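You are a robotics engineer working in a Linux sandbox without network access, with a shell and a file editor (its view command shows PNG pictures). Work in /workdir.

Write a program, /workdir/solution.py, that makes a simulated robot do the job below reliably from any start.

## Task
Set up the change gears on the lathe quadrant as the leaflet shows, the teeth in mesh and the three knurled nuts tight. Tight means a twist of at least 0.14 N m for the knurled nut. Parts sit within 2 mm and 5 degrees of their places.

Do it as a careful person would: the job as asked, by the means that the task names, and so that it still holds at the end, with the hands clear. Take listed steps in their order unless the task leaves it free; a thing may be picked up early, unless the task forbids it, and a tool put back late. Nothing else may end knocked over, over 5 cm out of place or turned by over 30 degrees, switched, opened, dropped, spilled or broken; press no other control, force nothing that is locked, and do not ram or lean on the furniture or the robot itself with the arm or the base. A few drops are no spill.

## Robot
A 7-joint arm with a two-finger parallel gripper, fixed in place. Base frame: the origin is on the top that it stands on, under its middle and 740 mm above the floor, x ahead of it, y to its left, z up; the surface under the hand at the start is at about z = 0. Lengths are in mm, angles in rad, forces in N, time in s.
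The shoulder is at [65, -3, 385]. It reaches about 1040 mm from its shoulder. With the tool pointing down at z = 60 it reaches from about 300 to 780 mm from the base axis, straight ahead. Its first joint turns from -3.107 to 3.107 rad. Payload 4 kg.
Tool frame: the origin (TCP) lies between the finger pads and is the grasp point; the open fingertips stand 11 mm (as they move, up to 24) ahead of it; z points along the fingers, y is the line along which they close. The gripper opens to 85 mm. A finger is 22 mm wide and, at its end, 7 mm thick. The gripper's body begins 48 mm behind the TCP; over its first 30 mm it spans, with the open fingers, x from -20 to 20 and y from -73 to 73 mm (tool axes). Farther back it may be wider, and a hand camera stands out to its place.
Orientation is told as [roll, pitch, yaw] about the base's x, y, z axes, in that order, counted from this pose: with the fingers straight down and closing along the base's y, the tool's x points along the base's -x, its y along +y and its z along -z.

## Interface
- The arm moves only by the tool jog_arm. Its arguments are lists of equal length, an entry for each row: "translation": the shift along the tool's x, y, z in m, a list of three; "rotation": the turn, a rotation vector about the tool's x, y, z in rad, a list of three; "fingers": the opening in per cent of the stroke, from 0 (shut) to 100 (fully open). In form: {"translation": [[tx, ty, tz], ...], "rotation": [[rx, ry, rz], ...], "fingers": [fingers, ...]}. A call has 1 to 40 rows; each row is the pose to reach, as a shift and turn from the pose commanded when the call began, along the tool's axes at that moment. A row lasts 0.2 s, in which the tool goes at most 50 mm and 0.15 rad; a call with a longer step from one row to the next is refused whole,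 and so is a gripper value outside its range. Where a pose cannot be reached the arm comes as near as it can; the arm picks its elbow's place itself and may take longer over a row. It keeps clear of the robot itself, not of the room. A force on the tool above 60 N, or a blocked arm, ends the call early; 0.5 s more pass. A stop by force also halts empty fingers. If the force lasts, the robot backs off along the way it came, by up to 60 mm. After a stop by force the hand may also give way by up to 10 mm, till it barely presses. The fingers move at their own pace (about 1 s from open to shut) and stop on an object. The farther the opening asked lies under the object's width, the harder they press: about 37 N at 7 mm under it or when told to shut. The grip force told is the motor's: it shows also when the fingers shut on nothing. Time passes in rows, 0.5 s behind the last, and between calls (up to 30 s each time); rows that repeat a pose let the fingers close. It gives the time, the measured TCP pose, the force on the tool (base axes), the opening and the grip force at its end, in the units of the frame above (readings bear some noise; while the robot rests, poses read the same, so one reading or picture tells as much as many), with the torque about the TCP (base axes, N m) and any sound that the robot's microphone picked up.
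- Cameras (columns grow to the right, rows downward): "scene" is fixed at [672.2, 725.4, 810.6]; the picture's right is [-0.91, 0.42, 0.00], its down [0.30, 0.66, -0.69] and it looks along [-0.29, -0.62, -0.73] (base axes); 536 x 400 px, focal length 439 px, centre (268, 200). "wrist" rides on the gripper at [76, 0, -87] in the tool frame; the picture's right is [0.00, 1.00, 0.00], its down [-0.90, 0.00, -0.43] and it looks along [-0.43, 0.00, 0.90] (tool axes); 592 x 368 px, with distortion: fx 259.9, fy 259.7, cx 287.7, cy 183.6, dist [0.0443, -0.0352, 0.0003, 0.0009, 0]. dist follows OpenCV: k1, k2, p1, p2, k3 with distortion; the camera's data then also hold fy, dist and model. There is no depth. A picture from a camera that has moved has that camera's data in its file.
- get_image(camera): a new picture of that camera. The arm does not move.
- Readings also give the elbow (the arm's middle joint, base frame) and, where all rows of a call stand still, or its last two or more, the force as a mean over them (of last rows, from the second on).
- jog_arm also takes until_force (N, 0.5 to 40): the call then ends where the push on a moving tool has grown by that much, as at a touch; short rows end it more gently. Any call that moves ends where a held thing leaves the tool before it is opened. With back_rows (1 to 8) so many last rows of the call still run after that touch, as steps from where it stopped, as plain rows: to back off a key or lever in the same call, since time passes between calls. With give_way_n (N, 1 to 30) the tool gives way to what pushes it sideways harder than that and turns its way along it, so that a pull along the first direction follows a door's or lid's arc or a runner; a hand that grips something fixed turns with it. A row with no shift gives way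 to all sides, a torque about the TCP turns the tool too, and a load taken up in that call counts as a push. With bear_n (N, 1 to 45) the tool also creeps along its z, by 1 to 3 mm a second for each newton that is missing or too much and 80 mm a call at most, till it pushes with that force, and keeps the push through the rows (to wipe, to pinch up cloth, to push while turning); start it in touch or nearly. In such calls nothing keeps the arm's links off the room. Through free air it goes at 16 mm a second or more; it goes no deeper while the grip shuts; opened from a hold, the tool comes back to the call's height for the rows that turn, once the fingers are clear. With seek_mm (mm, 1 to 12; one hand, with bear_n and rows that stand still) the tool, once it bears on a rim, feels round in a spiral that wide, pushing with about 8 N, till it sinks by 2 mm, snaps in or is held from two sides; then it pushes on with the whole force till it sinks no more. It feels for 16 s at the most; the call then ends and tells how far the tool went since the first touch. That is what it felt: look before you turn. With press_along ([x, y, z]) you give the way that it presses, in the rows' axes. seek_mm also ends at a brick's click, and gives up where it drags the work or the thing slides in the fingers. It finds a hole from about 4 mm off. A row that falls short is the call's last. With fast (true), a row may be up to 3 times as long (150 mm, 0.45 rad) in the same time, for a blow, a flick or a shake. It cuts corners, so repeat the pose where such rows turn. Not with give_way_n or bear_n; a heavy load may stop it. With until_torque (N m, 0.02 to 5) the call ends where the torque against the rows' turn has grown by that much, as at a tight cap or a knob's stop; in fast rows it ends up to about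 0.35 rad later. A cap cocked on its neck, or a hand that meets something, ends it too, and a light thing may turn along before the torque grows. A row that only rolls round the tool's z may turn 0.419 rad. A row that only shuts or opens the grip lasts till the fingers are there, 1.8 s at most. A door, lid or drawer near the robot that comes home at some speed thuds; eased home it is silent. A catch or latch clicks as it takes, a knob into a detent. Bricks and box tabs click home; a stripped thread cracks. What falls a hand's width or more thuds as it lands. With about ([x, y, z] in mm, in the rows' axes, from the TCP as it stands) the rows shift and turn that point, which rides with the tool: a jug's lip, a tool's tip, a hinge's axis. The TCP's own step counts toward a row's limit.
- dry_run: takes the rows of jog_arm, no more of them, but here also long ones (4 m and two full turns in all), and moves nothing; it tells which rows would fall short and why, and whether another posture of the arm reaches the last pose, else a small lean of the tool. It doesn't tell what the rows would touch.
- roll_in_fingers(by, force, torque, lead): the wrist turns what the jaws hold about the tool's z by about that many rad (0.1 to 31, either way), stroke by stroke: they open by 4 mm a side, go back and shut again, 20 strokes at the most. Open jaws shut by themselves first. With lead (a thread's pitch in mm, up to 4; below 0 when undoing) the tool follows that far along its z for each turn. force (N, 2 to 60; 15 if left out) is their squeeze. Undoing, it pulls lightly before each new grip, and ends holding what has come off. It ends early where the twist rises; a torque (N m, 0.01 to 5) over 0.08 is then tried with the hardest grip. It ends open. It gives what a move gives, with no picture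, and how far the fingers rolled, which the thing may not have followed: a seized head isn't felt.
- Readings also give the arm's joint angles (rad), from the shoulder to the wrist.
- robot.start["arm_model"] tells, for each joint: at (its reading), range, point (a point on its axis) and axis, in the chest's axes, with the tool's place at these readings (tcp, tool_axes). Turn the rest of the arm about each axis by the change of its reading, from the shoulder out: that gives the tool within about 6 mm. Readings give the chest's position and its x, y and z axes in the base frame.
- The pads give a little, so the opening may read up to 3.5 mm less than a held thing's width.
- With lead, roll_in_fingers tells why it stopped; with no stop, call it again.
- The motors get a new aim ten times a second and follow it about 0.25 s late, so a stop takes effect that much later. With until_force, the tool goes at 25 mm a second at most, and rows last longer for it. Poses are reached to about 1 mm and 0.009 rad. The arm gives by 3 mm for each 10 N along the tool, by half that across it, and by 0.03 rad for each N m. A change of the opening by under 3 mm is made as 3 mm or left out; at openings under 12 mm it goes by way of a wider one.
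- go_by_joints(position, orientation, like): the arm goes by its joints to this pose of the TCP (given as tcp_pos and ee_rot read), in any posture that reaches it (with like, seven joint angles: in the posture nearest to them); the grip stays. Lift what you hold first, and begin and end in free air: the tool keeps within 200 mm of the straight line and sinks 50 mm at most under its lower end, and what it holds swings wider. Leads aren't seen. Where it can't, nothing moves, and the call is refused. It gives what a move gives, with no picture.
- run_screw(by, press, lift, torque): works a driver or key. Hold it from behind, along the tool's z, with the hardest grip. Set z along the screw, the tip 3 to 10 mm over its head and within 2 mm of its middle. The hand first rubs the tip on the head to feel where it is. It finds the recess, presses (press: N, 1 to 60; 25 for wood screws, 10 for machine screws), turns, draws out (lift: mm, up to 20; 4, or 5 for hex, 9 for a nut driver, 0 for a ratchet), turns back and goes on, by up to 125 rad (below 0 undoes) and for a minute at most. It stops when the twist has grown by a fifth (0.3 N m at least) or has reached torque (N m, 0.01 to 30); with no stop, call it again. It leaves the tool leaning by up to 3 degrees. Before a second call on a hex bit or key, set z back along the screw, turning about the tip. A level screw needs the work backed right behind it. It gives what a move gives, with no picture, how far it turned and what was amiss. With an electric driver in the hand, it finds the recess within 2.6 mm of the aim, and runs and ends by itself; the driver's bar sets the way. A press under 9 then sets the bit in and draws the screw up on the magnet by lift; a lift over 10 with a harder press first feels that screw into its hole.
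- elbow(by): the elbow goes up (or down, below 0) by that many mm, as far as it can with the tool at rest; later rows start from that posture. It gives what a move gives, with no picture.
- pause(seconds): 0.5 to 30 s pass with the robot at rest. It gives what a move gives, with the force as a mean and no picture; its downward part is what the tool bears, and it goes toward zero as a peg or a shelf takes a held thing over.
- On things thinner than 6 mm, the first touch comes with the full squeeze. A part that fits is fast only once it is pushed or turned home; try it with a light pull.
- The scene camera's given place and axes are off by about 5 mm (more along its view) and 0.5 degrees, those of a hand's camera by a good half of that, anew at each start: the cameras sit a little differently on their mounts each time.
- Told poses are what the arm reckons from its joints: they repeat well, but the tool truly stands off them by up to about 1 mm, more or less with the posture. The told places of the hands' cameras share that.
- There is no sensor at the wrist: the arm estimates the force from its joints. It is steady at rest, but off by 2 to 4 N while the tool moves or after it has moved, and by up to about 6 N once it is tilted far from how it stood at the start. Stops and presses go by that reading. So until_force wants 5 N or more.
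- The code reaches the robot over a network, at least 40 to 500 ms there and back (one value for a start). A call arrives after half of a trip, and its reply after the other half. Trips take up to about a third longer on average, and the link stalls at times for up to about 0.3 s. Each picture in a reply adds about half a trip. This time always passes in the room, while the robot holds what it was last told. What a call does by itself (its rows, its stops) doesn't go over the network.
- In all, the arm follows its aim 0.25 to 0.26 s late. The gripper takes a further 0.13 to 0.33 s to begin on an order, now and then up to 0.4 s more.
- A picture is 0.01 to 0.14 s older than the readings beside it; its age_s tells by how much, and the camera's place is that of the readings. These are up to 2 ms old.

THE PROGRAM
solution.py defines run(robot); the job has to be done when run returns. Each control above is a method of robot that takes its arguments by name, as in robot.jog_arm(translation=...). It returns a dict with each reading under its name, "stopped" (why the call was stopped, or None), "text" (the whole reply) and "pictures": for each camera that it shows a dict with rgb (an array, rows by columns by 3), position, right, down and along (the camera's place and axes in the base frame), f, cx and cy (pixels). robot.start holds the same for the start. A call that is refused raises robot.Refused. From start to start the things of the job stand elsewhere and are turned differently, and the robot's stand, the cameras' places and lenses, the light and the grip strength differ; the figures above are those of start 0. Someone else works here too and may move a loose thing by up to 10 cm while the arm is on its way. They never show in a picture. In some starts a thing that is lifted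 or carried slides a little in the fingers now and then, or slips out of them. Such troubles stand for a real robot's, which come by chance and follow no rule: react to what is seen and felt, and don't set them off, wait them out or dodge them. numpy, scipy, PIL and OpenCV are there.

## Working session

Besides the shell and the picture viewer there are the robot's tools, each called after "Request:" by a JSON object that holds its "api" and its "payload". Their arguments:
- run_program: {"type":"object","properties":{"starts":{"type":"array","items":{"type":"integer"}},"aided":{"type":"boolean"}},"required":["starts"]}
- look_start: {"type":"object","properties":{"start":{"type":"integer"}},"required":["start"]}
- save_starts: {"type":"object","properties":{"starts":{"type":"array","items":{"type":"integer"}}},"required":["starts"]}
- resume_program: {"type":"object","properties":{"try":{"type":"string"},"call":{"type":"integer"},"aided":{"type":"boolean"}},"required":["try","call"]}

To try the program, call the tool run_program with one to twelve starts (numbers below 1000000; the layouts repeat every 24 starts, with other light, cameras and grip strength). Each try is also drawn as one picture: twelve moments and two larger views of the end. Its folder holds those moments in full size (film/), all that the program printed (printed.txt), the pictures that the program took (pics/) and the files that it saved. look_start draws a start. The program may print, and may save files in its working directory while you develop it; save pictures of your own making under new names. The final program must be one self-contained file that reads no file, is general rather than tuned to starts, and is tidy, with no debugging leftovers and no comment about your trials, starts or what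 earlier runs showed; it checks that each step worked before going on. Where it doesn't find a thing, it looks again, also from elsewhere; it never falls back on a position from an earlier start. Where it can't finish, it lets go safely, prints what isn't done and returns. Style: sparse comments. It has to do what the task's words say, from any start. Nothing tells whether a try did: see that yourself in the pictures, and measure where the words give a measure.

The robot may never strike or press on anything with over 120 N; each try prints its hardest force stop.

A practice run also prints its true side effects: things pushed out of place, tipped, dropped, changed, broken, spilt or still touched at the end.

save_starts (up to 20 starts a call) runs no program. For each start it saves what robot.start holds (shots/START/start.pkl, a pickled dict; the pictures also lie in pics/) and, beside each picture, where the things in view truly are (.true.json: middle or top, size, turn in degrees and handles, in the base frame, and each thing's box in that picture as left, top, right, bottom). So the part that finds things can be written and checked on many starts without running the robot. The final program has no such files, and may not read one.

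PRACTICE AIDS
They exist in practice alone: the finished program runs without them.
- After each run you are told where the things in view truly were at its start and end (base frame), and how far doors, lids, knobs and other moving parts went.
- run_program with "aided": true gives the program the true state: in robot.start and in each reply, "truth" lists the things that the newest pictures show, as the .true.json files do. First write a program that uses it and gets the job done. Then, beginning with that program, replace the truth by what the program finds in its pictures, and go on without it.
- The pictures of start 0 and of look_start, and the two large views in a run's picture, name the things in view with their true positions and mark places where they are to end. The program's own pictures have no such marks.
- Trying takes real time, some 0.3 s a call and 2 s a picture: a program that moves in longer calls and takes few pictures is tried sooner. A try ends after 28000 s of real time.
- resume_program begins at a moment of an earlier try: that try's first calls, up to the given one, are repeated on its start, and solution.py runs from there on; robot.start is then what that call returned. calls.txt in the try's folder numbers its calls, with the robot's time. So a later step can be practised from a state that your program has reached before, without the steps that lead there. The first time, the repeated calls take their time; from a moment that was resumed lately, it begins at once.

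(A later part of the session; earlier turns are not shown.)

```bash
cd /workdir && cat src/e_arm.py src/f_plan.py
```

```text
# ---------------------------------------------------------------- the arm

class Setback(Exception):
    """A step went wrong in a way that another try may mend."""


class Lost(Setback):
    """The part has left the fingers."""


class Unfinished(Exception):
    """The job can't go on."""


class Kinematics:
    def __init__(self, start):
        model = start["arm_model"]
        chest = Pose(np.array(start["chest position"]), np.array(start["chest axes"]).T)
        axes = np.array(model["axis"]) @ chest.axes.T
        self.axes = axes / np.linalg.norm(axes, axis=1, keepdims=True)
        self.points = chest.outer(model["point"])
        self.tool = chest @ Pose(np.array(model["tcp"]), np.array(model["tool_axes"]).T)
        self.angles, self.limits = np.array(model["at"]), np.array(model["range"])
        tool, points, _ = self.forward(np.zeros(7))
        self.shoulder = np.append(points[0, :2], points[1, 2])
        self.lengths = np.diff([points[1, 2], points[3, 2], points[5, 2], tool.at[2]])

    def forward(self, angles):
        link, points, axes = Pose(np.zeros(3)), [], []
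        turns = turned(self.axes * (angles - self.angles)[:, None])
        for point, axis, turn in zip(self.points, self.axes, turns):
            points.append(link.outer(point))
            axes.append(link.axes @ axis)
            link = link @ Pose(point - turn @ point, turn)
        return link @ self.tool, np.array(points), np.array(axes)

    def solve(self, pose):
        """Joint angles for the pose with the elbow up, or None."""
        upper, fore, hand = self.lengths
        wrist = pose.at - hand * pose.axes[:, 2] - self.shoulder
        bend = (wrist @ wrist - upper ** 2 - fore ** 2) / (2 * upper * fore)
        if not -0.79 < bend < 0.955 or np.hypot(*wrist[:2]) < 190:
            return None
        base, elbow = bearing(wrist), np.arccos(bend)
        lift = np.arctan2(np.hypot(*wrist[:2]), wrist[2]) - np.arctan2(fore * np.sin(elbow), upper + fore * bend)
        rest = (spin(base) @ nod(lift + elbow)).T @ pose.axes @ np.diag([-1.0, -1.0, 1.0])
        x, y, z = rest[:, 2]
        twist = np.arctan2(y * np.sign(x), abs(x) + 0.002 / (abs(x) + abs(y) + 0.002))
        flex = np.arctan2(x * np.cos(twist) + y * np.sin(twist), z)
        roll = bearing(((spin(twist) @ nod(flex)).T @ rest)[:, 0])
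        angles = np.array([base, lift, 0, elbow, -twist, flex, -roll])
        for _ in range(4):
            tool, points, axes = self.forward(angles)
            miss = np.append((pose.at - tool.at) / 300, Rotation.from_matrix(pose.axes @ tool.axes.T).as_rotvec())
            slopes = np.hstack([np.cross(axes, tool.at - points) / 300, axes])
            angles = angles + slopes @ np.linalg.solve(slopes.T @ slopes + 1e-4 * np.eye(6), miss)
        room = np.minimum(angles - self.limits[:, 0], self.limits[:, 1] - angles)
        return angles if np.linalg.norm(miss) < 0.01 and room.min() > 0.05 and room[6] > 0.3 else None

    def azimuth(self, point):
        return bearing(point - self.shoulder)


def box_surface(box, spacing, margin=0):
    sides = [np.linspace(low - margin, high + margin, int((high - low + 2 * margin) / spacing) + 2)
             for low, high in box]
    points = lattice(*sides)
    outer = np.ones(points.shape[:3], bool)
    outer[1:-1, 1:-1, 1:-1] = False
    return points[outer]


@functools.lru_cache(None)
def hand_points(gap):
    finger = np.vstack([box_surface(box, 7) for box in finger_boxes(gap)])
    body = [((40, 100), (-24, 24), (-125, -72)), ((0, 102), (-45, 45), (-190, -130)),
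            ((-68, 0), (-38, 38), (-145, -85)), ((-9, 9), (-61, 61), (-92, -82))]
    wrist = [48 * heading(full_turn(20)) - back * UP for back in range(75, 370, 13)]
    return np.vstack([finger, finger * [1, -1, 1], *wrist] + [box_surface(box, 13, 5) for box in body])


class Arm:
    """Moves the hand and keeps track of the pose that it was last told."""

    def __init__(self, robot):
        self.robot, self.reading = robot, robot.start
        self.kinematics = Kinematics(robot.start)
        self.aim, self.opening = self.pose, STROKE
        self.mount, self.outside_mount = np.zeros(6), np.zeros(3)

    @property
    def pose(self):
        return tool_pose(self.reading)

    @property
    def gap(self):
        return self.reading["finger_gap"]

    def look(self):
        return View(self.robot.get_image(camera="wrist")["pictures"]["wrist"], self.mount, self.pose, self.gap)

    def look_from_outside(self):
        return View(self.robot.get_image(camera="scene")["pictures"]["scene"], self.outside_mount)

    def jog(self, goal, step=25.0, rest=1, **options):
        """Goes straight to the goal; tells whether it got there without being stopped."""
        way = self.aim.inverse() @ goal
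        turn, length = Rotation.from_matrix(way.axes).as_rotvec(), np.linalg.norm(way.at)
        rows = int(np.clip(np.ceil(max(length / step, np.linalg.norm(turn) / 0.1)), 1, 40 - rest))
        shares = np.minimum(np.arange(1, rows + rest + 1) / rows, 1)
        self.reading = self.robot.jog_arm(
            translation=np.outer(shares, way.at / 1000).tolist(), rotation=np.outer(shares, turn).tolist(),
            fingers=[100 * self.opening / STROKE] * len(shares), **options)
        stopped, text = self.reading["stopped"], self.reading["text"]
        if not stopped and "reach" not in text and "bear_n" not in options:
            self.aim = goal
            return True
        if "on the row's line" in text and length > 1:
            share = np.clip(self.aim.inner(self.pose.at) @ way.at / length ** 2, 0, 1)
            self.aim = self.aim @ Pose(share * way.at, turned(share * turn))
        else:
            self.aim = self.pose
        return False

    def rise(self, by, step=25.0):
        return self.jog(self.aim.shifted(by * UP), step)

    def set_fingers(self, opening):
        self.opening = float(np.clip(opening, 0, STROKE))
        self.jog(self.aim, rest=2)

    def swing(self, goal, angles, splits=2):
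        """Goes to the goal by the joints; tells whether it got there."""
        orientation = Rotation.from_matrix(goal.axes @ FINGERS_DOWN).as_euler("xyz")
        try:
            self.reading = self.robot.go_by_joints(
                position=goal.at.tolist(), orientation=orientation.tolist(), like=angles.tolist())
        except self.robot.Refused:
            middle = (self.reading["joint angles"] + angles) / 2
            halves = (self.kinematics.forward(middle)[0], middle), (goal, angles)
            return splits > 0 and all(self.swing(*half, splits - 1) for half in halves)
        there = not self.reading["stopped"] and np.linalg.norm(self.pose.at - goal.at) < 4
        self.aim = goal if there else self.pose
        return there

    def route(self, goal, clearance):
        """Waypoints to the goal whose joint paths keep `clearance` above zero, or None."""
        start = np.array(self.reading["joint angles"])
        allowed = min(0, clearance(self.pose) - 3)

        def leg(begin, pose):
            end = self.kinematics.solve(pose)
            if end is None:
                return None
            shares = np.linspace(0, 1, int(abs(end - begin).max() / 0.03) + 5)
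            path = [self.kinematics.forward(begin + share * (end - begin))[0] for share in shares]
            if any(clearance(tool) < allowed for tool in path[1:]):
                return None
            places = np.array([tool.at for tool in path])
            wide = np.linalg.norm(places - places[0] - np.outer(shares, places[-1] - places[0]), axis=1).max() > 170
            if wide or places[:, 2].min() < places[[0, -1], 2].min() - 40:
                middle = (begin + end) / 2
                return [(self.kinematics.forward(middle)[0], middle), (pose, end)]
            return [(pose, end)]

        def raised(pose, by):
            """The pose lifted, and drawn in or swung about the shoulder where the arm needs that."""
            inward = -heading(self.kinematics.azimuth(pose.at))
            choices = [pose.shifted(by * UP + draw * inward) for draw in (0, 40, -40, 100, -100)]
            shoulder, hoist = self.kinematics.shoulder, turned(np.cross(UP, inward) * by / 650)
            choices.append(Pose(shoulder + hoist @ (pose.at - shoulder), hoist @ pose.axes))
            return next((choice for choice in choices if self.kinematics.solve(choice) is not None), pose)

        lifts = (0, 50, 130, 280)
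        for first, last in sorted(itertools.product(lifts, lifts), key=lambda pair: sum(pair) + 60 * all(pair)):
            stops = [raised(self.pose, first)] * bool(first) + [raised(goal, last)] * bool(last) + [goal]
            route = [(self.pose, start)]
            for stop in stops:
                onward = leg(route[-1][1], stop)
                if onward is None:
                    break
                route += onward
            else:
                return route[1:]
        return None

    def screw_down(self):
        """Rolls the held nut some turns further; tells the twist at which it stopped, or 0."""
        self.reading = self.robot.roll_in_fingers(by=15.7, force=15, torque=NUT_TORQUE, lead=PITCH)
        self.aim, self.opening = self.pose, self.gap
        why = self.reading["stopped"] or ""
        if slipping := re.search(r"slip, at about (\d+\.\d+)", why):
            return float(slipping[1])
        return NUT_TORQUE * ("rose to the torque" in why)


# ---------------------------------------------------------------- planning

def grasp_pose(part, side, lean=0.0):
    """The hand's pose with the pads' lowest corner at the part's grip height."""
    axes, tip = hand_axes(side, lean), fingertip(2 * part.kind.radius)
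    at = part.pose.at - axes @ [-11 * np.clip(lean / 0.7, -1, 1), 0, tip]
    at[2] = part.pose.at[2] + part.kind.grip_height - (axes @ [-11 * np.sign(lean), 0, tip])[2]
    return Pose(at, axes)


def grip_sides(kind):
    """Angles from the key at which the pads sit well, the smallest first."""
    if kind.teeth:
        angles = wrap(full_turn(kind.teeth) + np.pi / kind.teeth - np.pi / 2)
    else:
        angles = wrap(full_turn(36))
    if kind is BUSH:
        angles = angles[abs(np.sin(angles)) < 0.7]
    return sorted(angles, key=abs)


def righting_lean(held):
    """The hand's lean at which the held part stands upright."""
    return float(np.arctan2(held.pose.axes[0, 2], -held.pose.axes[2, 2]))


def meshing_yaw(kind, at, near, other):
    """The yaw nearest to `near` at which a gear's teeth fall into the other gear's gaps."""
    line = bearing(at - other.pose.at)
    phase = other.kind.teeth * (other.pose.yaw - line) + kind.teeth * (near - line - np.pi)
    return near + wrap(np.pi - phase) / kind.teeth


@dataclass
class Approach:
    """A straight way in to a pose, and out again."""
    pose: Pose
    back: np.ndarray
    opening: float
    held: Part

    @property
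    def entry(self):
        return self.pose.shifted(self.back)


class Planner:
    """Finds poses that the arm can reach without touching anything."""

    def __init__(self, kinematics, terrain):
        self.kinematics, self.terrain = kinematics, terrain
        self.barred = []

    def is_open(self, pose):
        return not any(pose.near(other, 12, 0.2) for other in self.barred) and self.kinematics.solve(pose) is not None

    def room(self, pose, gap, held=None):
        """How far the hand and what it holds stay above a safe height for travel."""
        points = hand_points(round(gap))
        if held is not None:
            points = np.vstack([points, held.points])
        return self.terrain.clearance(pose.outer(points), self.terrain.roomy)

    def approach(self, pose, held, spare):
        width = 2 * held.kind.radius
        gaps = round(width), round(min(width + spare, STROKE))
        hand = pose.outer(np.vstack([hand_points(gap) for gap in gaps]))
        if self.terrain.clearance(hand, self.terrain.tight) < 0.5 or not self.is_open(pose):
            return None
        for way in (UP, pose.axes[:, 2] / pose.axes[2, 2]):
            moving = hand if way is UP else np.vstack([hand, pose.outer(held.points)])
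            for hover in (42, 58, 75, 100, 140):
                entry = pose.shifted(hover * way)
                if all(self.room(entry, gap, held) > 0 for gap in (*gaps, STROKE)):
                    if self.is_open(entry) and all(
                            self.terrain.clearance(moving + lift * way, self.terrain.tight) > 0.5
                            for lift in range(8, hover, 8)):
                        return Approach(pose, hover * way, gaps[1], held)
                    break
        return None

    def grasp(self, part, side, lean=0.0):
        pose = grasp_pose(part, side, lean)
        held = Part(part.kind, pose.inverse() @ part.pose)
        return self.approach(pose, held, 16) or self.approach(pose, held, 8)

    def direct_grasp(self, part, goal):
        """An upright grasp with which the part can go straight onto its stud."""
        best = self.kinematics.azimuth(part.pose.at) if part.kind is NUT else part.pose.yaw
        for offset in grip_sides(part.kind):
            if abs(offset) > 1.0 and part.kind is not NUT:
                break
            approach = self.grasp(part, best + offset)
            if approach and (part.kind is NUT or all(
                    self.approach(goal.spun(turn) @ approach.held.pose.inverse(), approach.held, 9)
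                    for turn in (-0.15, 0.15))):
                return approach
        return None

    def staging_grasp(self, part, goal):
        """Any grasp with which the part can be moved to a better place."""
        azimuth = self.kinematics.azimuth(part.pose.at)
        sides = grip_sides(part.kind) + list(full_turn(90) * (not part.kind.teeth))
        leans = np.radians([0, 12, -12, 24, -24, 35, -35, -45, 43, 50, 56, 62])
        choices = [(abs(lean) + 0.1 * abs(wrap(part.pose.yaw + offset - azimuth))
                    + 2 * (part.kind is BUSH and abs(np.sin(offset)) > 0.7), part.pose.yaw + offset, lean)
                   for offset in set(sides) for lean in leans]
        for _, side, lean in sorted(choices):
            approach = self.grasp(part, side, lean)
            if approach and self.put_down(approach.held, goal):
                return approach
        return None

    def rescue_grasp(self, part):
        """A grasp across the rim of a part that lies askew or on the quadrant."""
        kind, axis = part.kind, part.pose.axes[:, 2]
        azimuth = self.kinematics.azimuth(part.middle)
        flipped = part.pose @ Pose(kind.height * UP, np.diag([1.0, -1.0, -1.0]))
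        spots = (19, 2) if kind is BUSH else (kind.height / 2,)
        choices = []
        for side, lean in itertools.product(full_turn(24), np.radians([0, 15, -15, 30, -30, 42, -42, 55])):
            axes = hand_axes(side, lean)
            skew = axes[:, 1] @ axis
            if abs(skew) > 0.13 + 0.4 * abs(axis[2]):
                continue
            axes = shortest_turn(axes[:, 1], unit(axes[:, 1] - skew * axis)) @ axes
            body = flipped if kind is not BUSH and axes[:, 2] @ axis > 0 else part.pose
            needed = righting_lean(Part(kind, Pose(np.zeros(3), axes.T @ body.axes)))
            effort = (0.6 * abs(lean) + 2 * abs(axes[2, 1]) + 2 * max(0, needed - 0.9, -0.6 - needed)
                      + 0.1 * abs(wrap(side - azimuth)))
            for spot, aside, depth in itertools.product(spots, (0, 4, -4, 8, -8), (9, 6, 3.5, 1.5)):
                pose = Pose(body.outer(spot * UP) - axes @ [aside, 0, fingertip(2 * kind.radius) - depth], axes)
                cost = effort + (aside / 9) ** 2 + (2 / depth) ** 2 + 0.5 * (spot < 5)
                choices.append((cost, pose, Part(kind, pose.inverse() @ body, askew=True)))
        for _, pose, held in sorted(choices, key=lambda choice: choice[0]):
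            for spare in (16, 8):
                approach = self.approach(pose, held, spare + 2 * (kind.reach - kind.radius))
                if approach:
                    return approach
        return None

    def put_down(self, held, goal):
        """A way to stand the held part on a free spot from which it can be fitted, or as upright as can be."""
        needed = righting_lean(held)
        leans = sorted({np.clip(needed, *limits) for limits in ((-0.8, 1.1), (-0.6, 0.95), (-0.4, 0.75))},
                       key=lambda lean: max(abs(lean - needed), 0.3) + abs(lean) / 10)
        for lean, radius in itertools.product(leans, (70, 50)):
            for spot in self.terrain.free_spots(radius)[:60]:
                for turn in (0, 0.5, -0.5, 1.2, -1.2, 2.4, -2.4):
                    axes = hand_axes(self.kinematics.azimuth(spot) + turn, lean)
                    lowest = min((held.points @ axes[2]).min(),
                                 (hand_points(round(2 * held.kind.radius)) @ axes[2]).min() - 1)
                    pose = Pose((spot - axes @ held.middle) * [1, 1, 0] - lowest * UP, axes)
                    approach = self.approach(pose, held, 12)
                    part = Part(held.kind, Pose(spot, spin((pose @ held.pose).yaw)))
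                    if approach and (held.askew or self.direct_grasp(part, goal)):
                        return approach
        return None

    def vantages(self, target, height, aside):
        """Poses from which the wrist camera looks down on the target from about that far aside, the best first."""
        azimuth = self.kinematics.azimuth(target)
        slants = [np.zeros(3)] + [far * heading(azimuth + angle) for far in (35, 75) for angle in full_turn(8)]
        choices = itertools.product(slants, (0, 40, 90, 160), (0.44, 0.25, 0.7, 0.9),
                                    (0, 0.7, -0.7, 1.5, -1.5, 2.5, -2.5))

        def cost(choice):
            slant, rise, lean, turn = choice
            return 1.5 * abs(np.linalg.norm(slant) - aside) + rise + 60 * abs(lean - 0.44) + 12 * abs(turn)

        for slant, rise, lean, turn in sorted(choices, key=cost):
            axes, eye = hand_axes(azimuth + turn, lean), target + slant + (height + rise) * UP
            right, down, along = (target - eye) @ axes @ CAMERA_AXES
            pose = Pose(eye - axes @ CAMERA_AT, axes)
            if (np.hypot(right, down) < 0.45 * along and self.kinematics.solve(pose) is not None
                    and self.room(pose, STROKE) > 0):
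                yield pose
```

```bash
cd /workdir && cat src/c_fit.py; cat h_drop.py
```

```text
# ---------------------------------------------------------------- outlines

def rim(points, outward, along, face):
    """Edge samples: a point, a step off its face, a step along the edge, a spot on the face."""
    return np.stack(np.broadcast_arrays(points, points + outward / 10, points + along / 10, face), 1)


def arc(radius, face_radius, z, angles):
    ray = heading(angles)
    return rim(radius * ray + z * UP, np.sign(radius - face_radius) * ray,
               heading(angles + np.pi / 2), face_radius * ray + z * UP)


def border(corners, z, spacing, inset):
    """Straight edges with their face on the left."""
    corners = np.array([[x, y, z] for x, y in corners], float)
    edges = []
    for start, end in zip(corners[:-1], corners[1:]):
        length = np.linalg.norm(end - start)
        count, along = max(2, round(length / spacing)), (end - start) / length
        points = start + np.outer((np.arange(count) + 1) / (count + 1), end - start)
        outward = np.cross(along, UP)
        edges.append(rim(points, outward, along, points - inset * outward))
    return np.vstack(edges)


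def rectangle(x, y, length, width):
    return [(x + i * length / 2, y + j * width / 2) for i, j in ((-1, -1), (1, -1), (1, 1), (-1, 1), (-1, -1))]


def teeth_outline(kind):
    n, z = kind.teeth, kind.height
    tooth = np.vstack([border([(n - 3.15, -1.83), (n + 1.9, -0.64)], z, 2.5, 1),
                       border([(n + 1.9, 0.64), (n - 3.15, 1.83)], z, 2.5, 1)])
    tooth[:, 3] = [n - 4.4, 0, z]
    tooth = np.vstack([tooth, arc(n - 2.75, n - 4.4, z, np.array([np.pi / n]))])
    return np.vstack([tooth @ spin(angle).T for angle in full_turn(n)])


KEYWAY = border([(8.85, 2.5), (11.7, 2.5), (11.7, -2.5), (8.85, -2.5)], 12.0, 1.0, 1.5)
QUADRANT = np.vstack([border(rectangle(0, 0, 178.8, 94.1), 6.4, 6, 3),
                      border(rectangle(0.17, -35.8, 74.2, 11.2), 8.0, 2.5, 1.2)])
STUD_TIPS = np.vstack([arc(3.0, 0.5, STUD_TIP, full_turn(16)) + [x, y, 0] for x, y in STUDS.values()])


def hidden_by_barrel(points, eye):
    """Whether a bush's barrel stands between these points and the eye, all in its frame."""
    rise = (BUSH.height - points[..., 2]) / (eye[2] - points[..., 2])
    way = (eye - points)[..., :2] * rise[..., None]
    nearest = np.clip(-(points[..., :2] * way).sum(-1) / ((way * way).sum(-1) + 1e-9), 0, 1)
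    return np.linalg.norm(points[..., :2] + nearest[..., None] * way, axis=-1) < BUSH.radius + 0.2


def round_outline(kind, eye):
    """The edges of a part that don't depend on how it is turned."""
    z, around = kind.height, full_turn(48)
    if kind.teeth:
        return np.vstack([arc(kind.bore, 12.6, z, around), arc(14.0, 12.6, z, around[::3])])
    foot = arc(kind.reach - 0.35, 0, 0, around[heading(around) @ eye > kind.reach + 0.2 * eye[2]])
    foot[:, 3] = foot[:, 0] + 2 * UP
    if kind is BUSH:
        flange = arc(13.85, 12.0, 3.9, around)
        return np.vstack([arc(kind.bore, 7.4, z, full_turn(32)), arc(8.3, 7.3, z, full_turn(32)),
                          flange[~hidden_by_barrel(flange[:, 3], eye)], foot])
    middle = (kind.bore + kind.radius) / 2
    return np.vstack([arc(kind.bore, middle, z, full_turn(32)), arc(kind.radius, middle, z, around), foot])


def full_outline(kind, eye):
    edges = round_outline(kind, eye)
    if kind in (BUSH, NUT):
        return edges
    edges = edges[np.linalg.norm(edges[:, 0, :2] - [kind.bore, 0], axis=1) > 3]
    if kind.teeth:
        edges = np.vstack([edges[np.hypot(*edges[:, 0, :2].T) < 13], teeth_outline(kind)])
    return np.vstack([edges, KEYWAY])


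def normals(pixels):
    along = pixels[..., 2, :] - pixels[..., 0, :]
    normal = unit(along[..., ::-1] * [1, -1])
    return normal * np.sign((normal * (pixels[..., 1, :] - pixels[..., 0, :])).sum(-1, keepdims=True))


def evidence(view, edges, reach=1.3):
    """How well the picture shows these edges: about 0 by chance, up to 1."""
    pixels = view.project(edges)
    on, step = pixels[..., 0, :], reach * normals(pixels)
    inside, outside, face = (resample(view.tone, at) for at in (on - step, on + step, pixels[..., 3, :]))
    off_face, on_face = (np.linalg.norm((tone - face) * [1, 2, 2], axis=-1) for tone in (outside, inside))
    seen = resample(view.clear, on) > 0.99
    votes = seen * (off_face - on_face) / (off_face + on_face + 0.15)
    return votes.sum(-1) / np.maximum(seen.sum(-1), 0.5 * seen.shape[-1])


def best_shift(view, edges, span, step, reach=1.3):
    steps = np.arange(-span, span + 0.01, step)
    shifts = lattice(steps, steps, [0]).reshape(-1, 3)
    return shifts[evidence(view, edges + shifts[:, None, None], reach).argmax()]


def find_edges(view, pixels, span):
    """Where the picture's edges lie beside the expected ones, with their normals and weights."""
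    on, normal = pixels[:, 0], normals(pixels)
    steps = np.arange(-span - 1.25, span + 1.3, 0.25)
    profile = resample(view.rgb, on[:, None] + steps[:, None] * normal[:, None], cv2.INTER_CUBIC)
    slope, steps = np.linalg.norm(profile[:, 6:] - profile[:, :-6], axis=2), steps[3:-3]
    before, here, after = slope[:, :-2], slope[:, 1:-1], slope[:, 2:]
    rank = np.sqrt(here) * ((here >= before) & (here > after)) * np.exp(-0.7 * (steps[1:-1] / span) ** 2)
    pick = np.arange(len(on)), rank.argmax(1)
    bend = np.minimum(before[pick] - 2 * here[pick] + after[pick], -1e-6)
    offset = steps[pick[1] + 1] + 0.25 * np.clip((before[pick] - after[pick]) / (2 * bend), -1, 1)
    weight = np.clip(here[pick] / 25 - 0.2, 0, 1) * (rank[pick] > 0) * (resample(view.clear, on) > 0.99)
    return on + offset[:, None] * normal, normal, weight


def adjust(views, predict, spread, spans, first=None):
    """Fits parameters, expected within `spread` of zero, so that predict's pixels meet the edges."""
    spread = np.append(spread, 0.3)
    values = np.zeros(len(spread))
    for span in spans:
        pixels = predict(values[:-1])
        starts, first = pixels if first is None else first, None
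        found, normal, weight = map(np.concatenate, zip(*map(find_edges, views, starts, [span] * len(views))))

        def misses(trial):
            return ((np.concatenate(predict(trial[:-1]))[:, 0] - found) * normal).sum(1) + trial[-1]

        miss = misses(values)
        slopes = np.stack([(misses(values + nudge) - miss) * 100 for nudge in np.diag(spread / 100)], 1)
        change, trust = np.zeros(len(spread)), weight
        for _ in range(6):
            system = slopes.T * (trust / 0.5 ** 2)
            change = np.linalg.solve(system @ slopes + np.eye(len(spread)), -system @ miss - values / spread)
            trust = weight / (1 + ((miss + slopes @ change) / (span / 4)) ** 2)
        values = values + change * spread
    predict(values[:-1])
    return values[:-1], trust.sum() / max(weight.sum(), 1)


def moved(pose, values, pivot=0.0):
    """The pose shifted and turned along its own axes, about a point on its z."""
    axes = turned(values[3:])
    return pose @ Pose(values[:3] + pivot * (UP - axes[:, 2]), axes)


def level(values):
    return np.array([values[0], values[1], 0, 0, 0, values[2]])


def calibrate(views, quadrant):
    """Refines the wrist camera's mount together with the quadrant's pose."""
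    mount, edges = views[0].mount, np.vstack([QUADRANT, STUD_TIPS])
    before = mount.copy()

    def predict(values):
        mount[:] = before + values[3:]
        return [view.project(moved(quadrant, level(values)).outer(edges)) for view in views]

    first = [view.project(quadrant.outer(edges) + best_shift(view, quadrant.outer(QUADRANT), 9, 0.75))
             for view in views]
    values, fit = adjust(views, predict, [5, 5, 0.05] + [3] * 3 + [0.006] * 3, (4, 4, 3, 2, 2, 1.5), first)
    return moved(quadrant, level(values)), fit


def fit_quadrant(view, quadrant, spread, spans):
    edges = np.vstack([QUADRANT, STUD_TIPS])
    values, _ = adjust([view], lambda values: [view.project(moved(quadrant, level(values)).outer(edges))],
                       spread, spans)
    return moved(quadrant, level(values))


def refit_quadrant(view, quadrant):
    """The quadrant as the arm reckons it in its present posture."""
    return fit_quadrant(view, quadrant, [0.7, 0.7, 0.003], (3, 2, 1.5))


def fit_outline(view, kind, pose, spread, spans=(2.5, 2, 1.5)):
    """Refines a part's pose; `spread` is how far off it may be along and about its own axes."""
    edges, pivot = full_outline(kind, pose.inner(view.camera.at)), kind.height / 2
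    values, _ = adjust([view], lambda values: [view.project(moved(pose, values, pivot).outer(edges))],
                       spread, spans)
    pose = moved(pose, values, pivot)
    return pose, float(evidence(view, pose.outer(edges)))


def turns_of(points, angles):
    return np.stack([points @ spin(angle).T for angle in angles])


def keyway_turn(view, kind, pose, angles):
    """By which of these angles the part has to be turned to match its keyway and teeth."""
    score = evidence(view, pose.outer(turns_of(KEYWAY, angles)))
    if kind.teeth:
        score = score + evidence(view, pose.outer(turns_of(teeth_outline(kind), angles)))
    return angles[score.argmax()], score.max()


def tooth_turn(view, kind, pose):
    """Likewise by the teeth alone, within half a tooth."""
    angles = (full_turn(32) - np.pi) / kind.teeth
    score = evidence(view, pose.outer(turns_of(teeth_outline(kind), angles)))
    return angles[score.argmax()], score.max()


def key_turn(view, pose, angles, bare_from=4.0):
    """Likewise for a bush, by the grey of its key against the bronze."""
    top = lattice([9.7, 10.4], [-1.2, 0, 1.2], [25.0]).reshape(-1, 3)
    front = lattice([11.0], [-1.2, 0, 1.2], np.arange(bare_from + 2, 24, 3)).reshape(-1, 3)
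    key, eye = np.vstack([top, front]), pose.inner(view.camera.at)
    facing = np.clip((heading(angles) @ eye - 11) / eye[2] * 2, 0, 1)
    weight = np.where(np.arange(len(key)) < len(top), 1, facing[:, None])
    points = turns_of(key, angles)
    tone, seen = view.look(pose.outer(points))
    weight = weight * seen * ~hidden_by_barrel(points, eye)
    left, right = (tone - view.look(pose.outer(turns_of(key, angles + aside)))[0] for aside in (0.42, -0.42))
    greyer = np.sort([left[..., 2] - left[..., 1], right[..., 2] - right[..., 1]], 0)
    stands_out = np.maximum(np.minimum(left, right), -np.maximum(left, right))[..., 0]
    votes = np.clip(0.7 * greyer[0] + 0.3 * greyer[1], -1, 1) + 0.4 * np.clip(stands_out, 0, 0.5)
    score = (weight * votes).sum(1) / (weight.sum(1) + 2)
    best = angles[score.argmax()]
    share = np.clip(score - 0.6 * score.max(), 0, None) * (abs(wrap(angles - best)) < 0.3) + 1e-9
    return best + np.average(wrap(angles - best), weights=share), score.max()


def measure(view, kind, guess, span):
    """The pose of a part that stands near the guess, how well it matches, and how clear its key is."""
    pose = Pose(np.array(guess, float))
    size = view.pixel_size(pose.at)
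    for reach, step in ((2.0, 1.6 * size), (1.3, 0.6 * size)):
        edges = pose.outer(round_outline(kind, pose.inner(view.camera.at)))
        pose, span = pose.shifted(best_shift(view, edges, span, step, reach)), 2 * size
    clarity = 1.0
    if kind not in (BUSH, NUT):
        turn, clarity = keyway_turn(view, kind, pose, full_turn(360))
        pose = Pose(pose.at, spin(turn))
    pose, match = fit_outline(view, kind, pose, [2, 2, 0.01, 1e-4, 1e-4, 0.1])
    if kind is BUSH:
        turn, clarity = key_turn(view, Pose(pose.at), full_turn(180))
        pose = Pose(pose.at, spin(turn))
    return Pose(pose.at * [1, 1, 0] + guess[2] * UP, spin(pose.yaw)), match, clarity


def fit_in_hand(view, kind, held):
    """A held part's pose in the tool frame; it may have slid or swung between the pads."""
    edges, pivot = full_outline(kind, (view.tool @ held).inner(view.camera.at)), held.outer(kind.height / 2 * UP)

    def slid(values):
        axes = turned([0, values[3], 0])
        return Pose(values[:3] + pivot - axes @ pivot, axes) @ held.spun(values[4])

    def placed(values):
        return (view.tool @ slid(values)).outer(edges)

    def fit(start, spread):
        first = [view.project(placed(start))]
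        values, _ = adjust([view], lambda values: [view.project(placed(values))], spread, (3, 2, 1.5, 1.5), first)
        return values, evidence(view, placed(values))

    starts = lattice(np.arange(-9, 9.1, 0.75), [0], np.arange(-6, 9.1, 3), [-0.2, -0.1, 0, 0.1, 0.2], [0]).reshape(-1, 5)
    start = starts[evidence(view, np.stack([placed(values) for values in starts]), 2.0).argmax()]
    firm, firm_match = fit(np.zeros(5), [0.7, 0.7, 0.1, 0.003, 0.05])
    loose, loose_match = fit(start, [4, 0.7, 4, 0.12, 0.05])
    has_slid = loose_match > firm_match + 0.12 or (abs(firm[0]) > 1.1 and loose_match > firm_match - 0.03)
    pose = slid(loose if has_slid else firm)
    if kind is BUSH:
        turn, clarity = key_turn(view, view.tool @ pose, np.radians(np.arange(-40, 41)))
        pose = pose.spun(turn * (clarity > 0.25))
    return pose


def height_above_seat(views, kind, seats):
    """How far above its seat a part stands on a stud, and how well it matches there."""
    lifts = np.arange(-3, STUD_TIP - seats[0].at[2] + 1)
    match = 0
    for view, seat in zip(views, seats):
        edges = teeth_outline(kind) if kind.teeth else round_outline(kind, seat.inner(view.camera.at))
        phases = turns_of(edges, full_turn(12) / kind.teeth if kind.teeth else [0])
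        match = match + evidence(view, seat.outer(phases) + lifts[:, None, None, None, None] * UP) / len(views)
    return lifts[match.max(1).argmax()], match.max()
def _t(self, stud):
    self.release(9, 32*UP); self.tight.add(stud)
Job.tighten = _t
_h = height_above_seat
def height_above_seat(views, kind, seats):
    l, m = _h(views, kind, seats)
    return (l - 7 if kind is NUT else l), m
_ins = Job.insert
_done = set()
def _insert(self, step):
    if step in _done: return _ins(self, step)
    _done.add(step)
    rng = np.random.default_rng(int(abs(self.quadrant.at[0]) * 100) + len(_done))
    p = self.quadrant.outer([rng.uniform(-85, 85), rng.uniform(-48, 48), rng.uniform(80, 100)])
    yaw = self.arm.kinematics.azimuth(p) - self.held.pose.inverse().yaw
    self.travel(Pose(p, spin(yaw)) @ self.held.pose.inverse())
    print('   DROP at', self.quadrant.inner(p))
    self.arm.set_fingers(self.arm.gap + 10)
    kind, self.held, self.any_fell = self.held.kind, None, True
    raise Lost(f"the {kind.name} isn't in the fingers (test)")
Job.insert = _insert
```

```bash
cd /workdir && cat src/z_debug.py | head -140; cat log.sh ev.sh sm.sh ed.py; ls runs 2>/dev/null | tail -5; ls
```

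```text
# ---- debug
import pickle, time, inspect as _inspect
np.set_printoptions(precision=2, suppress=True, linewidth=200)
LOG = []
_print = print


def print(*a, **k):
    with open('log.txt', 'a') as f:
        _print(*a, **k, file=f)
    s = ' '.join(map(str, a))
    if not s.startswith((' ', 'STEP', 'CALIB')):
        _print(f"#{JOB[0].arm.robot.n}", s)


_t0 = time.time()


def _wrap(cls, name, after):
    inner = getattr(cls, name)

    def outer(self, *a, **k):
        result = inner(self, *a, **k)
        after(self, result, *a, **k)
        return result
    setattr(cls, name, outer)


class Spy:
    def __init__(self, robot):
        self.robot, self.start, self.Refused, self.n, self.last = robot, robot.start, robot.Refused, 0, robot.start

    def __getattr__(self, name):
        def call(**k):
            try:
                r = getattr(self.robot, name)(**k)
            except self.Refused as e:
                print('   REFUSED', name, e)
                raise
            self.n += 1
            self.last = r
            if name != 'get_image':
                ex = [l[:110] for l in r['text'].split('\n') if l.split(':')[0] not in ('t', 'tcp_pos', 'ee_rot', 'force', 'wrist_torque', 'finger_gap', 'finger_force', 'joint angles', 'elbow', 'chest position', 'chest axes', 'mean force') and 'joints allow' not in l and not l.startswith('truth')]
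                who = '<'.join(f.function for f in _inspect.stack()[2:6] if f.function not in ('outer', '<genexpr>', 'run', 'fit_part'))
                print(f"  #{self.n} {r['t']:.0f}s {name[:4]} {who} {np.array(r['tcp_pos'])} f{np.array(r['force'])} g{r['finger_gap']}", *ex)
            return r
        return call


def _looked(arm, view):
    view.truth = arm.robot.last.get('truth', [])
    job = JOB[0]
    stack = [f.function for f in _inspect.stack()[2:7]]
    pic = {k: v for k, v in view.picture.items() if k != 'rgb'}
    LOG.append(dict(n=arm.robot.n, pic=pic, png=cv2.imencode('.png', view.picture['rgb'])[1], tool=None if view.tool is None else (view.tool.at, view.tool.axes), gap=view.gap,
                    mount=arm.mount.copy(), truth=view.truth, stack=stack, quadrant=None if job.quadrant is None else (job.quadrant.at, job.quadrant.axes),
                    held=None if job.held is None else (job.held.kind.name, job.held.pose.at.copy(), job.held.pose.axes.copy()),
                    fitted={k: (p.kind.name, p.pose.at, p.pose.axes) for k, p in job.fitted.items()}, keys=dict(job.keys), step=getattr(job, 'now', None)))
    with open('views.pkl', 'ab') as f:
        pickle.dump(LOG.pop(), f)


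_wrap(Arm, 'look', _looked)
_wrap(Arm, 'look_from_outside', _looked)
_wrap(Job, 'calibrate_camera', lambda job, _: print('CALIB', job.quadrant.at, np.degrees(job.quadrant.yaw), job.arm.mount[:3], job.arm.mount[3:] * 1000))
_fit = Job.fit_part


def _fit_part(job, step):
    job.now = (step[0].name, *step[1:])
    print('STEP', job.now, round(time.time() - _t0))
    _fit(job, step)


Job.fit_part = _fit_part
_measure = measure


def measure(view, kind, guess, span):
    r = _measure(view, kind, guess, span)
    near = [t for t in getattr(view, 'truth', []) if t['name'] == kind.name and np.hypot(*(np.array(t['centre'][:2]) - guess[:2])) < 20]
    print('   measure', kind.name, r[0].at, round(np.degrees(r[0].yaw), 1), round(r[1], 2), round(r[2], 2),
          *[(r[0].at[:2] - t['centre'][:2], round(np.degrees(wrap(r[0].yaw - np.radians(t['yaw']))), 1)) for t in near])
    return r


def _spy(name, show):
    inner = globals()[name]

    def outer(*a, **k):
        t0 = time.process_time()
        r = inner(*a, **k)
        print('   ' + name, show(r, *a), f'{time.process_time() - t0:.1f}s')
        return r
    globals()[name] = outer


def _located(r, kind, pairs, *a):
    c = r[0].outer(kind.height / 2 * UP)
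    t = min([t for v, _ in pairs for t in v.truth if t['name'] == kind.name], key=lambda t: np.linalg.norm(t['centre'] - c), default=None)
    return f"{kind.name} q{JOB[0].quadrant.inner(c)} tilt {np.degrees(r[0].tilt):.0f} fit {r[1]:.2f}" + (f" true d{c - t['centre']} tilt {t.get('tilt')}" if t else '')


_spy('locate', _located)
_spy('height_above_seat', lambda r, *a: np.array(r))
_spy('spot_stray', lambda r, k, p, q: r is not None and q.inner(r))
_spy('fit_in_hand', lambda r, v, k, h: f"{r.outer(k.height / 2 * UP) - h.outer(k.height / 2 * UP)} {np.degrees(Rotation.from_matrix(r.axes @ h.axes.T).as_rotvec())}")


def _inspected(job, _, step):
    T = job.arm.robot.last.get('truth', [])
    for (stud, seat), p in job.fitted.items():
        t = [t for t in T if t['name'] == p.kind.name and np.hypot(*(np.array(t['centre'][:2]) - p.pose.at[:2])) < 9]
        if t and seat == max(s for q, s in job.fitted if q == stud) and (seat < 55 or stud == step[1]):
            print('   on', stud, p.kind.name, 'dz', round(t[0]['foot_top_z'][0] - seat, 1), 'yaw err', round(np.degrees(wrap(p.pose.yaw - np.radians(t[0]['yaw']))), 1), 'key-part', round(np.degrees(wrap(job.keys[stud] - p.pose.yaw)), 1))


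_wrap(Job, 'inspect', _inspected)
JOB = []


_run, _Job = run, Job


def Job_(robot):
    JOB.append(_Job(robot))
    return JOB[0]


def run(robot):
    global Job
    exec(HOOK, globals())
    Job = Job_
    _run(Spy(robot))


#!/bin/sh
sed -e 's/<_fit_part//; s/np.float64//; s/array//; s/the force on the tool changed.*/FORCE/' runs/$1*/${2:-log.txt} | grep -v -E "set_fingers|rise<|jog_ release" | cut -c1-200
#!/bin/sh
# ev.sh run pattern before after
sed -e 's/<_fit_part//; s/np.float64//; s/array//; s/the force on the tool changed.*/FORCE/; s/; the commanded pose.*//' runs/$1*/log.txt | grep -E -B$3 -A$4 "$2" | cut -c1-170
#!/bin/sh
# sm.sh RUN : roll results and inspection scores
for d in runs/$1*; do echo $d; grep "fingers rolled" $d/log.txt | sed -e 's/.*fingers rolled: \([0-9.]*\) strokes: [0-9]*/\1/; s/ stopped: the twist at.*/T/; s/ stopped: it turns too hard.*about/S/' | tr '\n' ' '; echo; grep height_above $d/log.txt | sed -e 's/.*\[ *//; s/\].*//; s/\.  */:/' | tr '\n' ' '; echo; done
def sub(f,a,b):
    f='/workdir/src/'+f; s=open(f).read(); assert s.count(a)==1,(f,s.count(a),a); open(f,'w').write(s.replace(a,b))
def between(f,a,b,new):
    f='/workdir/src/'+f; s=open(f).read(); i=s.index(a); j=s.index(b,i+1) if b else len(s); open(f,'w').write(s[:i]+new+s[j:])
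021_start21
021_start22
021_start23
022_start3
022_start6
Q.pkl
build.sh
camlib.py
core.py
dv.py
e1.py
e2.py
e3.py
e4.py
e5.py
e6.py
e7.py
e8.py
e9.py
ed.py
ev.sh
fake.py
geo.py
geo4.npy
h_drop.py
h_dry.py
h_nonut.py
h_nuts.py
h_tmp.py
kin.py
lib0.py
lib1.py
log.sh
mont.py
pics
rb.py
runs
shots
sm.sh
solution.py
src
start0
t1.py
t10.py
t11.py
t12.py
t13.py
t14.py
t15.py
t16.py
t17.py
t18.py
t19.py
t2.py
t3.py
t4.py
t5.py
t6.py
t7.py
t8.py
t9.py
t9b.py
up.py
v
```

```bash
cd /workdir && grep -v REFUSED runs/022_start6/log.txt | grep -v -E "^  #" | cut -c1-170 | tail -130 | head -60; echo ......; grep -v REFUSED runs/022_start3/log.txt | grep -v -E "^  #" | cut -c1-170 | head -70
```

```text
   measure brown fiber gear [ 369.73 -204.34    0.  ] -70.6 0.43 0.89 (array([0.73, 0.66]), np.float64(0.4))
   measure brown fiber gear [ 369.55 -204.88    0.  ] -70.7 0.62 1.1 (array([0.55, 0.12]), np.float64(0.3))
   fit_in_hand [0.09 0.23 0.02] [-0.   -0.04 -0.02] 0.1s
   height_above_seat [-1.    0.59] 0.0s
   on left bright steel gear dz 0.0 yaw err 0.3 key-part 2.3
   on middle yellow brass gear dz 0.0 yaw err -0.5 key-part 0.5
   on right brown fiber gear dz 0.0 yaw err 0.3 key-part 0.0
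STEP ('red spacing collar', 'left', 42.0) 1286
   measure red spacing collar [ 555.41 -265.91    0.  ] -178.9 0.63 0.68 (array([0.41, 0.09]), np.float64(2.1))
   measure red spacing collar [ 555.31 -265.18    0.  ] 179.5 0.65 0.67 (array([0.31, 0.82]), np.float64(0.5))
   DROP at [-31.67 -30.4   95.  ]
the red spacing collar isn't in the fingers (test); trying again
   height_above_seat [0.   0.29] 0.0s
   spot_stray False 0.1s
   on left bright steel gear dz 0.0 yaw err -0.0 key-part 2.3
   on middle yellow brass gear dz 0.0 yaw err -0.5 key-part 0.5
   on right brown fiber gear dz 0.0 yaw err 0.3 key-part 0.0
   measure red spacing collar [ 338.2  -326.24    0.  ] 12.9 0.3 0.54 (array([-0.8 ,  1.76]), np.float64(33.9))
   locate red spacing collar q[  36.42 -232.81   14.92] tilt 89 fit 0.93 true d[-0.03 -0.04  0.92] tilt 90 0.2s
   measure red spacing collar [ 345.   -314.25    0.  ] -50.1 0.64 0.7 (array([0.  , 0.75]), np.float64(-1.1))
   measure red spacing collar [ 345.25 -314.72    0.  ] -47.0 0.64 0.65 (array([0.25, 0.28]), np.float64(2.0))
   fit_in_hand [-0.23  0.44 -0.02] [-0.   -0.02  1.26] 0.1s
   height_above_seat [0.   0.55] 0.0s
   on middle yellow brass gear dz 0.0 yaw err -0.5 key-part 0.5
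   on right brown fiber gear dz 0.0 yaw err 0.3 key-part 0.0
   on left red spacing collar dz 0.0 yaw err 1.3 key-part 0.0
STEP ('knurled nut', 'left', 55.0) 1504
   measure knurled nut [595.6  -79.31   0.  ] 0.0 0.74 1.0 (array([-0.4 ,  0.69]), np.float64(111.0))
   measure knurled nut [596.47 -79.71   0.  ] 0.1 0.67 1.0 (array([0.47, 0.29]), np.float64(111.1))
   DROP at [69.33 -3.07 84.86]
the knurled nut isn't in the fingers (test); trying again
   height_above_seat [5.   0.19] 0.0s
   spot_stray False 0.1s
   on middle yellow brass gear dz 0.0 yaw err 0.1 key-part 0.0
   on right brown fiber gear dz 0.0 yaw err -0.1 key-part 0.4
   on left red spacing collar dz 0.0 yaw err 1.3 key-part 0.0
   measure knurled nut [394.6  -30.86   0.  ] 0.1 0.53 1.0 (array([-0.4 ,  1.14]), np.float64(104.1))
   measure knurled nut [394.97 -31.42   0.  ] 0.1 0.68 1.0 (array([-0.03,  0.58]), np.float64(104.1))
   fit_in_hand [-0.58  0.24 -0.03] [-0.   -0.03  0.01] 0.1s
   height_above_seat [7.  0.7] 0.0s
   on middle yellow brass gear dz 0.0 yaw err -0.5 key-part 0.5
   on right brown fiber gear dz 0.0 yaw err -0.1 key-part 0.4
   on left knurled nut dz 7.0 yaw err 114.0 key-part -44.7
STEP ('knurled nut', 'middle', 55.0) 1597
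   measure knurled nut [ 415.6  -278.18    0.  ] 0.1 0.69 1.0 (array([-0.4 , -0.18]), np.float64(-63.9))
   measure knurled nut [ 415.82 -278.19    0.  ] 0.1 0.67 1.0 (array([-0.18, -0.19]), np.float64(-63.9))
   DROP at [26.08  7.06 89.6 ]
the knurled nut isn't in the fingers (test); trying again
   height_above_seat [-3.   0.2] 0.0s
   spot_stray [27.5  7.5 66. ] 0.1s
   locate knurled nut q[26.82  8.27 64.27] tilt 18 fit 0.72 true d[-0.71  1.54  3.27] tilt 2 0.2s
   on middle yellow brass gear dz 0.0 yaw err -0.5 key-part 0.5
   on right brown fiber gear dz 0.0 yaw err 0.9 key-part 0.4
   height_above_seat [-3.    0.19] 0.0s
   spot_stray False 0.1s
   on middle yellow brass gear dz 0.0 yaw err 0.6 key-part -0.5
   on right brown fiber gear dz 0.0 yaw err 0.1 key-part 1.2
   measure knurled nut [ 391.95 -226.85    0.  ] -0.0 0.74 1.0 (array([-0.05,  0.15]), np.float64(-150.0))
   measure knurled nut [ 391.04 -226.47    0.  ] 0.1 0.67 1.0 (array([-0.96,  0.53]), np.float64(-149.9))
   fit_in_hand [ 0.56  0.27 -0.01] [-0.   -0.04  0.01] 0.1s
......
CALIB [244.08 512.86   0.  ] 45.042842059161806 [-3.79  1.69  3.42] [-0.34 -0.8  -0.78]
STEP ('keyed bush', 'left', 26.0) 55
   measure keyed bush [390.1  483.25   0.  ] 61.3 0.6 0.41 (array([0.1 , 0.25]), np.float64(0.3))
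   measure keyed bush [390.33 483.32   0.  ] 62.0 0.65 0.72 (array([0.33, 0.32]), np.float64(1.0))
   DROP at [61.9  -8.99 97.43]
the keyed bush isn't in the fingers (test); trying again
   height_above_seat [-3.    0.32] 0.0s
   spot_stray False 0.1s
   measure keyed bush [478.15 644.79   0.  ] -63.5 0.55 0.49 (array([1.15, 0.79]), np.float64(-1.5))
   measure keyed bush [477.62 644.68   0.  ] 176.8 0.68 0.11 (array([0.62, 0.68]), np.float64(-121.2))
   measure keyed bush [372.96 472.15   0.  ] -80.3 0.61 0.49 (array([-0.04,  0.15]), np.float64(-0.3))
   measure keyed bush [373.26 471.55   0.  ] -79.9 0.63 0.76 (array([ 0.26, -0.45]), np.float64(0.1))
the keyed bush isn't in the fingers; trying again
   height_above_seat [-2.    0.31] 0.0s
   spot_stray False 0.1s
   measure keyed bush [365.09 476.57   0.  ] -99.2 0.61 0.54 (array([1.09, 0.57]), np.float64(-0.2))
   measure keyed bush [364.76 476.36   0.  ] -99.3 0.68 0.72 (array([0.76, 0.36]), np.float64(-0.3))
   fit_in_hand [ 0.32  0.08 -0.06] [0.   0.08 0.17] 0.1s
   height_above_seat [0.   0.64] 0.0s
   on left keyed bush dz 0.0 yaw err 2.1 key-part 0.0
STEP ('keyed bush', 'middle', 26.0) 247
   measure keyed bush [113.47 575.26   0.  ] -47.3 0.66 0.33 (array([-0.53,  0.26]), np.float64(0.7))
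   measure keyed bush [114.2  575.07   0.  ] -48.5 0.6 0.76 (array([0.2 , 0.07]), np.float64(-0.5))
   DROP at [ 46.93 -29.76  85.45]
the keyed bush isn't in the fingers (test); trying again
   height_above_seat [-2.    0.31] 0.0s
   spot_stray False 0.1s
   on left keyed bush dz 0.0 yaw err 2.5 key-part 0.0
   measure keyed bush [466.97 514.55   0.  ] -94.8 0.59 0.55 (array([0.97, 0.55]), np.float64(-0.8))
   measure keyed bush [466.52 514.13   0.  ] -92.4 0.66 0.71 (array([0.52, 0.13]), np.float64(1.6))
   fit_in_hand [-0.26  0.09 -0.06] [0.   0.04 1.81] 0.1s
   height_above_seat [0.   0.62] 0.0s
   on left keyed bush dz 0.0 yaw err 2.7 key-part 0.0
   on middle keyed bush dz 0.0 yaw err 0.9 key-part 0.0
STEP ('keyed bush', 'right', 26.0) 370
   measure keyed bush [-126.88  312.82    0.  ] -125.8 0.37 0.03
   locate keyed bush q[-405.89  120.94   16.27] tilt 10 fit 0.71 true d[-336.3  -164.9   -23.73] tilt 0 0.4s
found no way there; trying again
   measure keyed bush [-125.49  311.3     2.5 ] -163.2 0.35 0.02
   locate keyed bush q[-405.15  121.43   15.89] tilt 8 fit 0.70 true d[-336.12 -164.03  -24.11] tilt 0 0.4s
found no way there; trying again
   measure keyed bush [-125.74  312.24    2.04] 51.8 0.37 0.04
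   locate keyed bush q[-405.58  120.75   16.29] tilt 10 fit 0.71 true d[-335.94 -164.82  -23.71] tilt 0 0.4s
found no way there; trying again
   measure keyed bush [-126.24  309.78    2.52] -1.2 0.34 0.03
   locate keyed bush q[-405.41  119.82   16.39] tilt 11 fit 0.72 true d[-335.16 -165.36  -23.61] tilt 0 0.4s
found no way there; trying again
   measure keyed bush [-125.57  312.15    2.64] -147.7 0.35 0.03
   locate keyed bush q[-405.67  121.09   16.  ] tilt 9 fit 0.70 true d[-336.25 -164.65  -24.  ] tilt 0 0.4s
found no way there; trying again
   measure keyed bush [-126.15  312.66    2.17] -28.7 0.36 0.04
   locate keyed bush q[-405.44  120.96   16.34] tilt 11 fit 0.71 true d[-335.99 -164.58  -23.66] tilt 0 0.4s
the keyed bush isn't in the fingers; trying again
   height_above_seat [-1.    0.28] 0.0s
   spot_stray False 0.1s
   measure keyed bush [-194.13  240.49    0.  ] -153.2 0.36 0.1
   locate keyed bush q[-499.99  120.57   16.35] tilt 11 fit 0.72 true d[-402.52 -231.75  -23.65] tilt 0 0.3s
found no way there; trying again
   measure keyed bush [-190.63  243.07    0.  ] 62.2 0.36 0.1
   locate keyed bush q[-500.69  120.41   16.16] tilt 10 fit 0.71 true d[-402.9  -232.36  -23.84] tilt 0 0.3s
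found no way there; trying again
   measure keyed bush [-194.02  239.67    0.  ] -151.4 0.35 0.1
   locate keyed bush q[-500.98  120.16   16.06] tilt 9 fit 0.71 true d[-402.93 -232.74  -23.94] tilt 0 0.2s
found no way there; trying again
   measure keyed bush [-193.98  239.28    0.  ] -154.6 0.34 0.11
   locate keyed bush q[-500.89  120.53   16.12] tilt 10 fit 0.71 true d[-403.13 -232.42  -23.88] tilt 0 0.2s
found no way there; trying again
   measure keyed bush [-196.51  243.26    0.  ] -165.7 0.34 0.05
   locate keyed bush q[-500.92  120.38   15.99] tilt 9 fit 0.72 true d[-403.04 -232.54  -24.01] tilt 0 0.2s
found no way there; trying again
```

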